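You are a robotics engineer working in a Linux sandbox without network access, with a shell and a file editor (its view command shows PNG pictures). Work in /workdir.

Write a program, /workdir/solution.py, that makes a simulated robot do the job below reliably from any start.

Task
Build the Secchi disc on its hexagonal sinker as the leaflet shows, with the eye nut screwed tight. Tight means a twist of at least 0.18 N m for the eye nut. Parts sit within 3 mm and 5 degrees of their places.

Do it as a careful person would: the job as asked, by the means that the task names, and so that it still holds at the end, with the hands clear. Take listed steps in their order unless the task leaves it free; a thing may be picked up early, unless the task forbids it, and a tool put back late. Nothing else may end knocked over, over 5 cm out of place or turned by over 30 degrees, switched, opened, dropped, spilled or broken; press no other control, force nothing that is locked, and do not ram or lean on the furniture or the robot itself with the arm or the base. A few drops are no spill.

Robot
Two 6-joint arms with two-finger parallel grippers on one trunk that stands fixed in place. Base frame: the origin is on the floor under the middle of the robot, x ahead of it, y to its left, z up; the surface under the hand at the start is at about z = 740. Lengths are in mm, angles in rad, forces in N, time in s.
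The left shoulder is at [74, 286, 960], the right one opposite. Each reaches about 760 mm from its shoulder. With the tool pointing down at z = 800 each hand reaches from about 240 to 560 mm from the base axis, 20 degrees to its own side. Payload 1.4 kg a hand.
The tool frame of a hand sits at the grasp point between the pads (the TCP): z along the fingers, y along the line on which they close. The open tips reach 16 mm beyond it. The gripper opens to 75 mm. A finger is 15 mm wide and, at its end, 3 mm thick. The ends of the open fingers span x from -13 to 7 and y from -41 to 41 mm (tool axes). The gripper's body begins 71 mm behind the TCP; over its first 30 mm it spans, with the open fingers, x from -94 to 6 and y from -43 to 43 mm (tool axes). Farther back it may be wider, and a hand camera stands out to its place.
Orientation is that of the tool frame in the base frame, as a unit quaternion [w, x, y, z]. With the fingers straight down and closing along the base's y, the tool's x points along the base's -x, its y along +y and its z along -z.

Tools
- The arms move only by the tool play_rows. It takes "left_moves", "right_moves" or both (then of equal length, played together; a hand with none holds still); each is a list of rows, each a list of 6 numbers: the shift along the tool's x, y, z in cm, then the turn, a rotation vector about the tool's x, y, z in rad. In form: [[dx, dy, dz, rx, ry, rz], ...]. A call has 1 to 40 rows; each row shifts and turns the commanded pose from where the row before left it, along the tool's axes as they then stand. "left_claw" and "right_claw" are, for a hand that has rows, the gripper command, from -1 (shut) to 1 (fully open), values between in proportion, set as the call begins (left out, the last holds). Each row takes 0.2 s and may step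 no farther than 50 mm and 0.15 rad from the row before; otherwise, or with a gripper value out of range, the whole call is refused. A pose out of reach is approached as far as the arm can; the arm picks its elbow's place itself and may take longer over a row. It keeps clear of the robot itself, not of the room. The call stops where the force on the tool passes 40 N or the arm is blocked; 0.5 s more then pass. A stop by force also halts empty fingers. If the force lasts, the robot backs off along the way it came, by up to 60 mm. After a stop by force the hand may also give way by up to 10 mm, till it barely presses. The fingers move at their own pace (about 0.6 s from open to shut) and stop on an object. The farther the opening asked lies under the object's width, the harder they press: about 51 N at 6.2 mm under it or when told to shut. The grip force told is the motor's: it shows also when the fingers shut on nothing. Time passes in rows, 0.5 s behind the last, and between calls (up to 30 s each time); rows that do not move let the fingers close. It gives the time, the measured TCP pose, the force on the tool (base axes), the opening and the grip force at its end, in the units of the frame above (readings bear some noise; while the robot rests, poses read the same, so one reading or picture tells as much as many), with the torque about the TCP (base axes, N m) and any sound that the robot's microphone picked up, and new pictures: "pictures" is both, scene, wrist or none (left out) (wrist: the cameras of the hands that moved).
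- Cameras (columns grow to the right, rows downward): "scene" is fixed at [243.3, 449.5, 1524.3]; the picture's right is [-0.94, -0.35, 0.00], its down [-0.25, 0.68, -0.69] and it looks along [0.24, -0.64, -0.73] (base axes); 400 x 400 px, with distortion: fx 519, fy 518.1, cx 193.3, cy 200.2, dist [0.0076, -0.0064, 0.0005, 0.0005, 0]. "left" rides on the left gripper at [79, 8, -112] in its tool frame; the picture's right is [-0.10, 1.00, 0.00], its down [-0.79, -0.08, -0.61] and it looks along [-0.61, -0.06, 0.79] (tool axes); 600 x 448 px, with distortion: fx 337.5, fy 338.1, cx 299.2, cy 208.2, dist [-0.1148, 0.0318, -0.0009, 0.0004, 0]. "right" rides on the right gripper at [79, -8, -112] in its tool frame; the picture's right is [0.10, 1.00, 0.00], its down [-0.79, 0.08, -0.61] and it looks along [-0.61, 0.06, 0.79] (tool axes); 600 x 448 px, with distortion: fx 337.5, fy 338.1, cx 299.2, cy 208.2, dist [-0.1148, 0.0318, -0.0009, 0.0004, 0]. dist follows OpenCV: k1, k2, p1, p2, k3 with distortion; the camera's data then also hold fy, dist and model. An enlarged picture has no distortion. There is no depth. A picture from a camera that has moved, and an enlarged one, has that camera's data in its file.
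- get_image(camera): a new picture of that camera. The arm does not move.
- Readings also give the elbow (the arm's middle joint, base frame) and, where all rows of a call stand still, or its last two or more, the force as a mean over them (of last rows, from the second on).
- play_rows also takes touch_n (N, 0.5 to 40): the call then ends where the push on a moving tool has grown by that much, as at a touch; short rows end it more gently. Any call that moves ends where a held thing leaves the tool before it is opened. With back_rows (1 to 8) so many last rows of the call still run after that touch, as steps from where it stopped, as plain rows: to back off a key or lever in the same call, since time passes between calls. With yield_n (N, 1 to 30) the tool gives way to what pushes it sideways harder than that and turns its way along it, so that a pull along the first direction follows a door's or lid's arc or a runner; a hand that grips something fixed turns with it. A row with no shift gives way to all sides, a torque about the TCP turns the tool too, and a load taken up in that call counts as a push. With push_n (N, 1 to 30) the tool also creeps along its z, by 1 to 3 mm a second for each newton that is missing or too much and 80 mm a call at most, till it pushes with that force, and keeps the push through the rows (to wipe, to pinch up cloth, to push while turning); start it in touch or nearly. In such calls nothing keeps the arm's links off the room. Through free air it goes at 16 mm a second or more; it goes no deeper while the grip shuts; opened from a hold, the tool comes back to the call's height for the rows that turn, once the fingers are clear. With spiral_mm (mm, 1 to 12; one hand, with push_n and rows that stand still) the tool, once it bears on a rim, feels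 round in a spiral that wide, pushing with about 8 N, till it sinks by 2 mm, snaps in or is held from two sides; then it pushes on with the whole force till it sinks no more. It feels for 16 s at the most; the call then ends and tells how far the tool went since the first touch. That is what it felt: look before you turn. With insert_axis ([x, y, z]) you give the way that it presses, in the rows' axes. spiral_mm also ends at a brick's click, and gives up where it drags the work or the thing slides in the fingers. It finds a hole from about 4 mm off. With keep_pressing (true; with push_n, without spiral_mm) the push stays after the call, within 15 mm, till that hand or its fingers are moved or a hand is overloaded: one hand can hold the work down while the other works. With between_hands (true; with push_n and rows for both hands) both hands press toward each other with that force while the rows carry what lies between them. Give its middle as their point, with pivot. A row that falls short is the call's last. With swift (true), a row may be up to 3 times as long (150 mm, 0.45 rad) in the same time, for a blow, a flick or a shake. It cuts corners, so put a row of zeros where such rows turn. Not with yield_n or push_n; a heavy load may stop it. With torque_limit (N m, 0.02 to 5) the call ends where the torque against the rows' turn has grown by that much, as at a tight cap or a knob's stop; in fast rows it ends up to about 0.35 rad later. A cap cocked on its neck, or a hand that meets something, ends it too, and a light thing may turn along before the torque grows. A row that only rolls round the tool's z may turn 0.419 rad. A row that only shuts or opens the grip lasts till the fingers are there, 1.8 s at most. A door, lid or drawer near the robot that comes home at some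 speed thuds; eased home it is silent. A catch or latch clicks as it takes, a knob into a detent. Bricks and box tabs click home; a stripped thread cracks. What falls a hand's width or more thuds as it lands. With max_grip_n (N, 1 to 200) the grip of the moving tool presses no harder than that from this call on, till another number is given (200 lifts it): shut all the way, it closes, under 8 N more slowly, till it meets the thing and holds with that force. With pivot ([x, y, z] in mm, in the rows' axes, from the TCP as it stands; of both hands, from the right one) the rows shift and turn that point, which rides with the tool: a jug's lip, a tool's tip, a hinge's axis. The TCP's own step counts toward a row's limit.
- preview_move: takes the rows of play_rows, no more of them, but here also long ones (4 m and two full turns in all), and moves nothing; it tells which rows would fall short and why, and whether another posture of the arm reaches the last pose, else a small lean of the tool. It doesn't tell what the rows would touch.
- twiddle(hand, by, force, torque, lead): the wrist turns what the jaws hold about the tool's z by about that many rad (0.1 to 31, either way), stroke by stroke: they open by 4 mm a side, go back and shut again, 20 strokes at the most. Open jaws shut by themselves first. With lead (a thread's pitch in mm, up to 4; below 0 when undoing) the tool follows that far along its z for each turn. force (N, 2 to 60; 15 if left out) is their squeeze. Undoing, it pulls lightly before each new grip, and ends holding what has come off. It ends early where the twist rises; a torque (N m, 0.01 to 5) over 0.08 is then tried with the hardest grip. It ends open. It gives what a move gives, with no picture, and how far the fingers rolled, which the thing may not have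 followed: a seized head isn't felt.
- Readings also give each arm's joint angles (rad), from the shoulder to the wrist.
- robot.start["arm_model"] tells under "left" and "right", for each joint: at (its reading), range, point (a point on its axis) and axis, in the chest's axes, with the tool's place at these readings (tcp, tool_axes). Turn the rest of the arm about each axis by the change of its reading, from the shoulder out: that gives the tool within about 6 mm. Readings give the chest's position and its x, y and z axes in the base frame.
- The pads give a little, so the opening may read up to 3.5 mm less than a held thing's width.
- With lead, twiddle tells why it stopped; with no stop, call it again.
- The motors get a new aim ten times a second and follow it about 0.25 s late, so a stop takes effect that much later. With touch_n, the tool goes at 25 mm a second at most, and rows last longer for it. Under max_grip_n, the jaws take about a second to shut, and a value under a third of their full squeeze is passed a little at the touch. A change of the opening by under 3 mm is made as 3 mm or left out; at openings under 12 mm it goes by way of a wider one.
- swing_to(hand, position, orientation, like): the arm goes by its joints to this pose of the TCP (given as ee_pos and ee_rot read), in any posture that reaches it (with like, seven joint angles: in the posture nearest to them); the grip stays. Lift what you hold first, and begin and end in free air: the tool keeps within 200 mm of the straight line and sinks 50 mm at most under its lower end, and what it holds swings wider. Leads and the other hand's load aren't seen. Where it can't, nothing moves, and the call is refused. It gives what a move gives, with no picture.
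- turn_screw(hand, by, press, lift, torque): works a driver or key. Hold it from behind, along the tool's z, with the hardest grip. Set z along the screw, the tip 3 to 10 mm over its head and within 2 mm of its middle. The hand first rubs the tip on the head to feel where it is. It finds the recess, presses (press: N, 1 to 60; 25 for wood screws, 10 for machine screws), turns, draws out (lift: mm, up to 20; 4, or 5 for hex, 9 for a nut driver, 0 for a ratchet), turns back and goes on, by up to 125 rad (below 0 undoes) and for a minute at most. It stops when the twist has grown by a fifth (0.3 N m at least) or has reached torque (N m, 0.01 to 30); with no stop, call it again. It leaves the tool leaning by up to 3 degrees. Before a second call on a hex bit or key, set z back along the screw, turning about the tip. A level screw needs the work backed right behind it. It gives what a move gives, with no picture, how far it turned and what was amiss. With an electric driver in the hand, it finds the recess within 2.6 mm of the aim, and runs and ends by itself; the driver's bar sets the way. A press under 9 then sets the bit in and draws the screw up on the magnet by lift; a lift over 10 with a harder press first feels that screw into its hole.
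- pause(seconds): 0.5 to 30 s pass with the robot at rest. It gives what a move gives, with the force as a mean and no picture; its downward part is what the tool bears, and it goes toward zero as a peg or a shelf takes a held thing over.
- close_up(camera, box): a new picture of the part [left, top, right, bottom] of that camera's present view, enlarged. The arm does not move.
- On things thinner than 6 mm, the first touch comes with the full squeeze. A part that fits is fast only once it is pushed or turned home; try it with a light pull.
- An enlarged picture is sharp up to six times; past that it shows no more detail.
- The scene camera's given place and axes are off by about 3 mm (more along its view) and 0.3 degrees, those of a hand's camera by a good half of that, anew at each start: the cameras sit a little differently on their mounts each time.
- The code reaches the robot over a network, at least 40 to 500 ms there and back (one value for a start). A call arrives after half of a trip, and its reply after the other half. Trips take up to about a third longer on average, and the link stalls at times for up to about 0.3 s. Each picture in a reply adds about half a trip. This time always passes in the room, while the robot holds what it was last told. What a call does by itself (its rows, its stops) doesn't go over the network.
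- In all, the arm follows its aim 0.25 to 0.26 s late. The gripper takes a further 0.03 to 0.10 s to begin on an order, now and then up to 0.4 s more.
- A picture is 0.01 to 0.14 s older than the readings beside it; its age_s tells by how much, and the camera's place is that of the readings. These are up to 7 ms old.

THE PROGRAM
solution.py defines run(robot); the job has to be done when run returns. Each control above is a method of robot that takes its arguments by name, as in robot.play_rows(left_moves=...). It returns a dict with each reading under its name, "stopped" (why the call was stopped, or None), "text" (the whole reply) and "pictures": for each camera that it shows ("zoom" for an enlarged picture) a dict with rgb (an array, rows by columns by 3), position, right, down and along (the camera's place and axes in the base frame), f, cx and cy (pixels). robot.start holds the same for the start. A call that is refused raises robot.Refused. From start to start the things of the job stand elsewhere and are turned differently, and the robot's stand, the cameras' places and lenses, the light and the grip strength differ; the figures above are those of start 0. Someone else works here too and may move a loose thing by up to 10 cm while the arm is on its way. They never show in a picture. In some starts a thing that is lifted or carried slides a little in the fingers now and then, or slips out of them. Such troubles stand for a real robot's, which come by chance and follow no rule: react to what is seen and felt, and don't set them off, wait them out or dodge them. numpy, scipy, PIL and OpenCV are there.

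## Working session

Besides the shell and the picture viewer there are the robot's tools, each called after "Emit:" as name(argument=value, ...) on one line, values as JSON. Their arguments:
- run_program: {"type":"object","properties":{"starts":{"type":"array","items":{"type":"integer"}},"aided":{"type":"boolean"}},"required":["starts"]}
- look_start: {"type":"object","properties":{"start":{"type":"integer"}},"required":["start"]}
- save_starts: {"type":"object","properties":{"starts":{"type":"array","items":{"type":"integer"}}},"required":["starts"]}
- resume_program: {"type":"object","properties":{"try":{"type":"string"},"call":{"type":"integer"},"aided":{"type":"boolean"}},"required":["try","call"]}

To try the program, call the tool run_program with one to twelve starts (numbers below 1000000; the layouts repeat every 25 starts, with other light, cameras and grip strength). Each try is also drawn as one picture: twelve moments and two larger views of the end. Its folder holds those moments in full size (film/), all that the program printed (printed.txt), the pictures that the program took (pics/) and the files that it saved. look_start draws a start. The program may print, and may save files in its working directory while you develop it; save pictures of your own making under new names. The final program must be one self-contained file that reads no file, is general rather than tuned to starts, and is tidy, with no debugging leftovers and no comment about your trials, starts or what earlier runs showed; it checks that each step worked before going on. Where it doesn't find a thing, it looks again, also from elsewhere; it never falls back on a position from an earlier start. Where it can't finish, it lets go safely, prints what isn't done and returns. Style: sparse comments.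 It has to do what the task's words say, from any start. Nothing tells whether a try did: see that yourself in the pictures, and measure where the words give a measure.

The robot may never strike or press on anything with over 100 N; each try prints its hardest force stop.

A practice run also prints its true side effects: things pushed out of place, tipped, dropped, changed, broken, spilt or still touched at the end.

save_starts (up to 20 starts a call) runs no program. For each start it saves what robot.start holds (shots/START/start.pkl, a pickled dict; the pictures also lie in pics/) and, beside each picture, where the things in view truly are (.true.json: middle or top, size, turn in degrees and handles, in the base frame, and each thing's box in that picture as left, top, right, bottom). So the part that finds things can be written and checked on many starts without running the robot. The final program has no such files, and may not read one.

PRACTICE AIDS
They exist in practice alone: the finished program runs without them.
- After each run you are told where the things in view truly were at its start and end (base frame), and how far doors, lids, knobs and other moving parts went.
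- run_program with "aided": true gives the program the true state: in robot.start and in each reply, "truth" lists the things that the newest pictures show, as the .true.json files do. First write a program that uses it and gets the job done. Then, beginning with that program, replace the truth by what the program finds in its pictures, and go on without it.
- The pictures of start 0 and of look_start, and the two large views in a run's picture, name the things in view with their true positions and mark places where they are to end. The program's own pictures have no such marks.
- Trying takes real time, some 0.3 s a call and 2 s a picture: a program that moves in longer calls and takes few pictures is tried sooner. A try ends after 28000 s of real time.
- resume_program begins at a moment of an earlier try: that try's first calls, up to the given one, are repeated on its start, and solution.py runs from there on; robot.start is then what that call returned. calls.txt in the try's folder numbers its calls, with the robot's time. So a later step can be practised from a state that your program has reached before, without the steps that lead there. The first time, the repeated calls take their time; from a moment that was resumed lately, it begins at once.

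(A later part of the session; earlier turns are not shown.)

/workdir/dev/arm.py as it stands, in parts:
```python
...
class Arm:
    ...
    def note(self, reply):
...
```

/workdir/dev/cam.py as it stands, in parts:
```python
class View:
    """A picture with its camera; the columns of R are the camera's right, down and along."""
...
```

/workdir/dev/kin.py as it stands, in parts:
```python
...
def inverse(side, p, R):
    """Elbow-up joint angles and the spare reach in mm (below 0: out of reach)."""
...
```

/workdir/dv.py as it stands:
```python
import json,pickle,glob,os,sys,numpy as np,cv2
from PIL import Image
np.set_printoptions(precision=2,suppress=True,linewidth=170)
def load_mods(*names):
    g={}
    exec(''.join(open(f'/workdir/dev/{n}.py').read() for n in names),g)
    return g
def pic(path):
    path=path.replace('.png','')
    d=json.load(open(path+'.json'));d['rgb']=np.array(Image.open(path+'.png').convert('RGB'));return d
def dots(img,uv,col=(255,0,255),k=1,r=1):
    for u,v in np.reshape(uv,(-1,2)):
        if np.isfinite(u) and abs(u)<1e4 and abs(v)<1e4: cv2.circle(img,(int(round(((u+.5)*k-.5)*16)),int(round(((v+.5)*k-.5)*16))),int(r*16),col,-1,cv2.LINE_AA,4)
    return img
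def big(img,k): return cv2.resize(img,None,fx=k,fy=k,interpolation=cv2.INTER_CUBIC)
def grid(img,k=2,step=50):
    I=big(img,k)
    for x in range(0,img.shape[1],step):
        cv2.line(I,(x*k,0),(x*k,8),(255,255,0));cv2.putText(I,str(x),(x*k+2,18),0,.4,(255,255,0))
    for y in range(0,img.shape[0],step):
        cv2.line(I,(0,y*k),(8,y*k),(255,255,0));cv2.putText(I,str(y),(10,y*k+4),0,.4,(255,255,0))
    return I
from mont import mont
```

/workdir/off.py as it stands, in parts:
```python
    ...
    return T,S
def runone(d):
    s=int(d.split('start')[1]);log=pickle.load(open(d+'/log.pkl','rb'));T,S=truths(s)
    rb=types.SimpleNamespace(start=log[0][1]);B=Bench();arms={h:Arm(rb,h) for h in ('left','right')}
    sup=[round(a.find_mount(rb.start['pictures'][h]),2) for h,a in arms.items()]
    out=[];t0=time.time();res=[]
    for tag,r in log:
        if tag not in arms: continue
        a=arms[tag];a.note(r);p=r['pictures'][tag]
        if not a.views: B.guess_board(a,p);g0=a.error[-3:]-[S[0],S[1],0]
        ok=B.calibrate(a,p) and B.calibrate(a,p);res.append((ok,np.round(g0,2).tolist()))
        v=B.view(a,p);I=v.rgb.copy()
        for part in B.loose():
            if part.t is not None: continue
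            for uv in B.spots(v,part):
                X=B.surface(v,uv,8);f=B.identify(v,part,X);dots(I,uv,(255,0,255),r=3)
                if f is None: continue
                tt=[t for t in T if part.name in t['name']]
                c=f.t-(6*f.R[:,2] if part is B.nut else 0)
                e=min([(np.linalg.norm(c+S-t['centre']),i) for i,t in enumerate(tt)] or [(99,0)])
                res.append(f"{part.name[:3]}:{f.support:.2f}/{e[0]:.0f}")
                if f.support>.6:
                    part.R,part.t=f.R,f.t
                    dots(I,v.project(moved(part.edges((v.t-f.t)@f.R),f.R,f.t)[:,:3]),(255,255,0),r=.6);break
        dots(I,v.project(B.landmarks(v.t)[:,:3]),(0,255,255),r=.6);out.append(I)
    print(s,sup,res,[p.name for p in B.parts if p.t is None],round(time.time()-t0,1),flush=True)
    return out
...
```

```bash
cd /workdir; python3 - <<'E'
s=open('off.py').read()
s=s.replace("a=arms[tag];a.note(r);p=r['pictures'][tag]","a=arms[tag];p=r['pictures'][tag];a.note(fake(rb.start,tag,p))")
s=s.replace("def runone","""def fake(st,h,p):
    v0,v=View(st['pictures'][h]),View(p);w,x,y,z=st[h+'_ee_rot'];R0=Rot.from_quat([x,y,z,w]).as_matrix()
    R=v.R@v0.R.T@R0;t=v.t-R@((v0.t-st[h+'_ee_pos'])@R0);x,y,z,w=Rot.from_matrix(R).as_quat()
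    q=inverse(1 if h=='left' else -1,t,R)[0]
    return {h+'_ee_pos':t,h+'_ee_rot':[w,x,y,z],h+'_joint angles':np.insert(q,2,0),h+'_finger_gap':75.,h+'_force':[0,0,0]}
def runone""")
open('off.py','w').write(s)
E
python3 off.py -v 100 105 117
```

```text
     cal right [ 2.64  1.91 -0.26] [4.3  6.16 0.88] [39.01 35.49 20.18] 0.87 291
     cal right [ 0.01  0.01 -0.03] [ 0.22 -0.14  0.39] [1.79 1.63 1.04] 0.87 291
     cal right [ 0.08 -0.07 -0.41] [2.62 1.34 2.06] [6.57 3.82 4.48] 0.83 351
     cal right [-0.03  0.06 -0.14] [0.01 0.02 0.02] [0.43 0.35 0.4 ] 0.84 351
     cal left [-1.23 -0.07  1.19] [6.08 6.35 3.83] [38.92 36.55 26.59] 0.66 477
     cal left [-0.01 -0.01 -0.  ] [ 0.03 -0.03  0.16] [1.78 1.67 1.25] 0.66 477
100 [0.84, 0.8] [(True, [-8.58, 1.71, 0.0]), 'cus:0.89/2', 'cus:0.90/0', 'col:0.77/1', 'eye:0.48/2', 'eye:0.27/300', (True, [-8.58, 1.71, 0.0]), 'eye:0.43/2', (True, [-0.51, -12.58, 0.0]), 'eye:0.60/4'] ['eye nut'] 5.5
     cal right [-1.43  2.6   0.13] [  6.19  -1.   -13.62] [38.28 35.9  24.19] 0.87 325
     cal right [-0.01  0.01  0.01] [0.45 0.27 0.77] [1.76 1.65 1.18] 0.87 325
     cal right [ 0.17 -0.09  0.06] [0.44 1.39 2.1 ] [2.41 1.49 2.14] 0.83 413
     cal right [0.03 0.03 0.  ] [ 0.02  0.02 -0.  ] [0.35 0.34 0.43] 0.83 413
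     cal left [2.33 1.8  1.01] [ 7.68  8.89 -8.45] [38.02 35.95 22.73] 0.86 407
     cal left [ 0.01  0.03 -0.02] [ 0.21 -0.3   0.44] [1.75 1.65 1.09] 0.86 407
105 [0.87, 0.78] [(True, [-13.47, -9.52, 0.0]), 'cus:0.89/1', 'cus:0.93/1', 'col:0.76/2', 'eye:0.46/8', 'eye:0.33/430', 'eye:0.30/383', (True, [-13.47, -9.52, 0.0]), 'eye:0.37/441', 'eye:0.24/388', (True, [-10.08, 1.8, 0.0])] ['eye nut'] 5.7
     cal right [0.44 2.66 0.18] [ 9.84 -3.86 -6.99] [38.92 35.54 20.72] 0.81 322
     cal right [-0.    0.   -0.01] [ 0.43 -0.01  0.81] [1.78 1.65 1.06] 0.81 322
     cal right [ 0.39 -0.44 -0.33] [4.16 0.49 5.57] [6.67 3.39 5.19] 0.79 312
     cal right [-0.    0.   -0.11] [ 0.03 -0.02 -0.01] [0.46 0.38 0.51] 0.8 313
     cal left [1.02 1.35 0.56] [-0.85 -2.85 -6.41] [37.33 36.59 23.63] 0.78 371
     cal left [0.   0.01 0.  ] [ 0.12 -0.1   0.22] [1.7  1.67 1.12] 0.77 371
117 [0.87, 0.81] [(True, [-18.48, 3.16, 0.0]), 'cus:0.74/1', 'cus:0.87/2', 'col:0.78/2', 'eye:0.61/13', (True, [-18.48, 3.16, 0.0]), (True, [0.85, 8.31, 0.0])] [] 5.5
```

View /workdir/m.png

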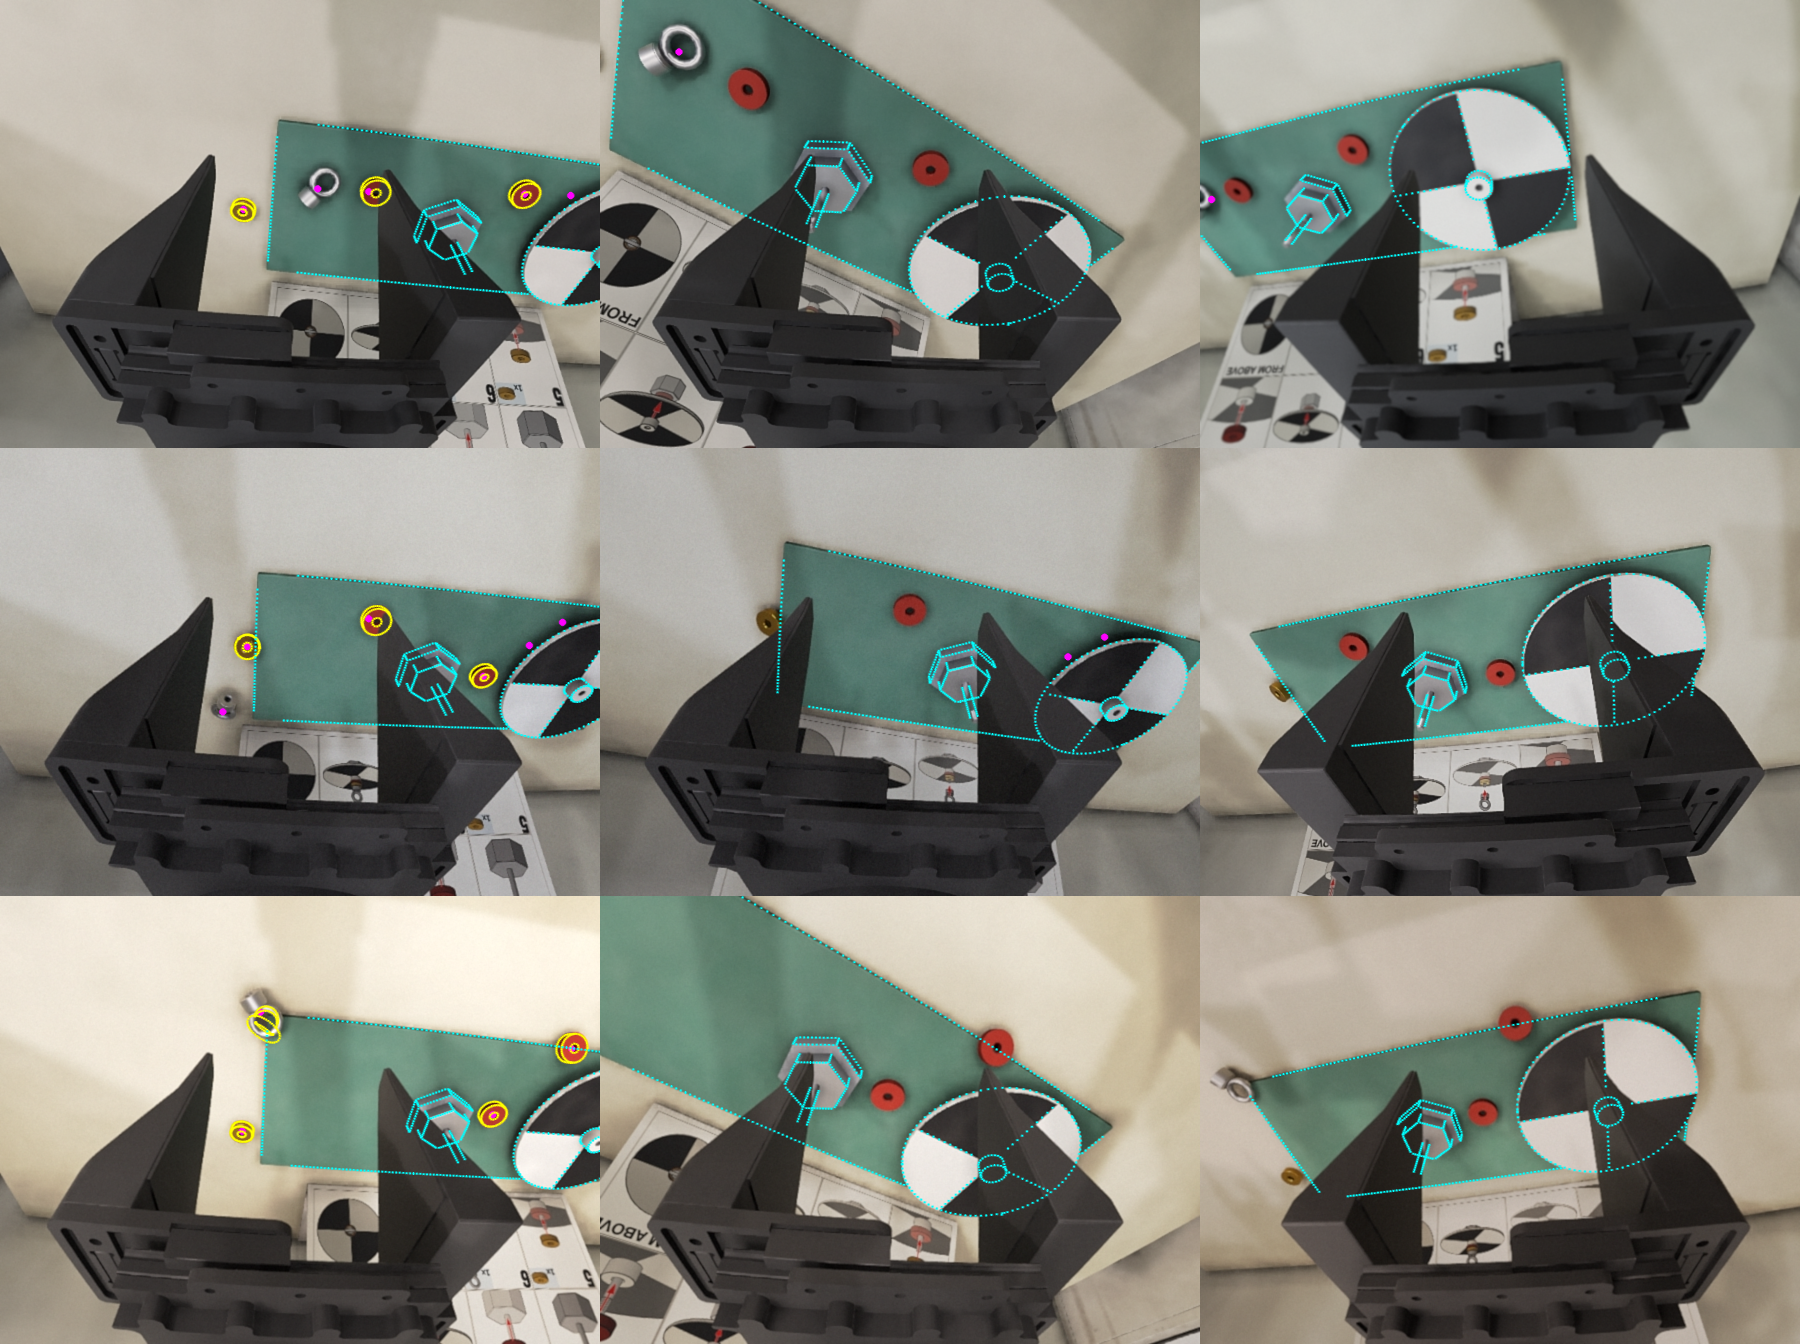

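```bash
cd /workdir; python3 off.py 2>&1 | sed 's/(True, \[[^]]*\])/|/g'
```

```text
100 [0.84, 0.8] [|, 'cus:0.89/2', 'cus:0.90/0', 'col:0.77/1', 'eye:0.48/2', 'eye:0.27/300', |, 'eye:0.43/2', |, 'eye:0.60/4'] ['eye nut'] 5.5
101 [0.93, 0.84] [|, 'cus:0.89/1', 'cus:0.76/2', 'col:0.62/3', 'eye:0.41/230', 'eye:0.34/173', |, 'eye:0.43/2', |, 'eye:0.53/156', 'eye:0.39/117'] ['eye nut'] 5.5
102 [0.71, 0.86] [|, 'cus:0.87/1', 'cus:0.92/1', 'col:0.86/3', 'eye:0.62/2', |, |] [] 5.0
103 [0.79, 0.78] [|, 'cus:0.61/3', 'cus:0.88/2', 'col:0.54/1', 'eye:0.33/210', 'eye:0.26/210', |, 'col:0.77/4', 'eye:0.53/1', 'eye:0.27/216', |] ['eye nut'] 5.1
104 [0.82, 0.86] [|, 'cus:0.81/2', 'cus:0.64/2', 'col:0.66/1', 'eye:0.31/355', 'eye:0.57/13', |, |, 'eye:0.62/13'] [] 5.6
105 [0.87, 0.78] [|, 'cus:0.89/1', 'cus:0.93/1', 'col:0.76/2', 'eye:0.46/8', 'eye:0.33/430', 'eye:0.30/383', |, 'eye:0.37/441', 'eye:0.24/388', |] ['eye nut'] 5.5
106 [0.86, 0.83] [|, 'cus:0.82/1', 'cus:0.64/1', 'col:0.76/1', 'eye:0.61/2', |, |] [] 5.3
107 [0.87, 0.81] [|, 'cus:0.92/1', 'cus:0.66/1', 'col:0.90/2', 'eye:0.60/15', |, |] [] 5.5
108 [0.87, 0.9] [|, 'cus:0.78/1', 'cus:0.78/1', 'col:0.85/1', 'eye:0.47/4', 'eye:0.31/363', |, |] ['eye nut'] 5.8
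109 [0.81, 0.86] [|, 'cus:0.92/0', 'col:0.80/1', 'eye:0.49/5', 'eye:0.29/265', |, 'cus:0.72/3', 'eye:0.61/3', |] [] 5.5
110 [0.9, 0.79] [|, 'cus:0.84/1', 'cus:0.89/1', 'col:0.87/1', 'eye:0.58/18', 'eye:0.34/396', |, |, 'eye:0.67/7'] [] 5.1
111 [0.81, 0.81] [|, 'cus:0.88/1', 'cus:0.75/1', 'col:0.77/1', 'eye:0.50/11', 'eye:0.27/415', |, 'eye:0.75/2', |] [] 5.2
112 [0.73, 0.8] [|, 'cus:0.87/1', 'cus:0.87/1', 'col:0.60/3', 'eye:0.24/193', 'eye:0.47/107', 'eye:0.66/17', |, 'col:0.57/2', |, 'col:0.82/1'] [] 5.4
113 [0.9, 0.81] [|, 'cus:0.78/1', 'cus:0.67/3', 'col:0.84/2', 'eye:0.52/2', 'eye:0.35/336', |, 'eye:0.44/1', |, 'eye:0.56/1'] ['eye nut'] 5.7
114 [0.79, 0.8] [|, 'cus:0.67/2', 'cus:0.94/1', 'col:0.80/0', 'eye:0.57/2', 'eye:0.31/420', 'eye:0.26/374', |, |, 'eye:0.66/4'] [] 5.7
115 [0.8, 0.91] [|, 'cus:0.76/2', 'cus:0.85/0', 'col:0.81/1', 'eye:0.66/1', |, |] [] 5.2
116 [0.88, 0.86] [|, 'cus:0.85/1', 'cus:0.85/2', 'col:0.63/3', 'eye:0.56/1', 'eye:0.33/255', 'eye:0.36/244', |, 'eye:0.60/3', |] [] 5.5
117 [0.87, 0.81] [|, 'cus:0.74/1', 'cus:0.87/2', 'col:0.78/2', 'eye:0.61/13', |, |] [] 5.2
118 [0.88, 0.85] [|, 'cus:0.78/1', 'cus:0.73/2', 'eye:0.54/3', 'eye:0.25/337', |, 'col:0.74/2', 'eye:0.30/351', 'eye:0.52/23', |, 'eye:0.39/165', 'eye:0.35/273'] ['eye nut'] 5.7
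119 [0.79, 0.81] [|, 'cus:0.70/1', 'col:0.70/0', 'eye:0.58/3', 'eye:0.41/364', (False, [-25.29, 23.19, 0.0]), 'cus:0.86/10', 'eye:0.67/9', |] [] 5.1
120 [0.76, 0.76] [|, 'cus:0.84/2', 'cus:0.95/1', 'col:0.62/5', 'eye:0.64/1', |, |] [] 4.7
121 [0.9, 0.86] [|, 'cus:0.87/2', 'cus:0.75/1', 'col:0.77/1', 'eye:0.56/3', 'eye:0.28/193', |, 'eye:0.45/1', |, 'eye:0.53/2'] ['eye nut'] 6.0
122 [0.93, 0.83] [|, 'cus:0.69/2', 'cus:0.81/3', 'col:0.80/3', 'eye:0.30/478', 'eye:0.34/257', 'eye:0.44/6', (False, [18.73, -2.6, 0.0]), 'eye:0.52/13', 'eye:0.32/275', 'eye:0.43/487', |, 'eye:0.47/18'] ['eye nut'] 5.6
123 [0.88, 0.77] [|, 'cus:0.92/2', 'cus:0.73/2', 'col:0.80/3', 'eye:0.32/188', |, 'eye:0.63/2', |] [] 5.3
```

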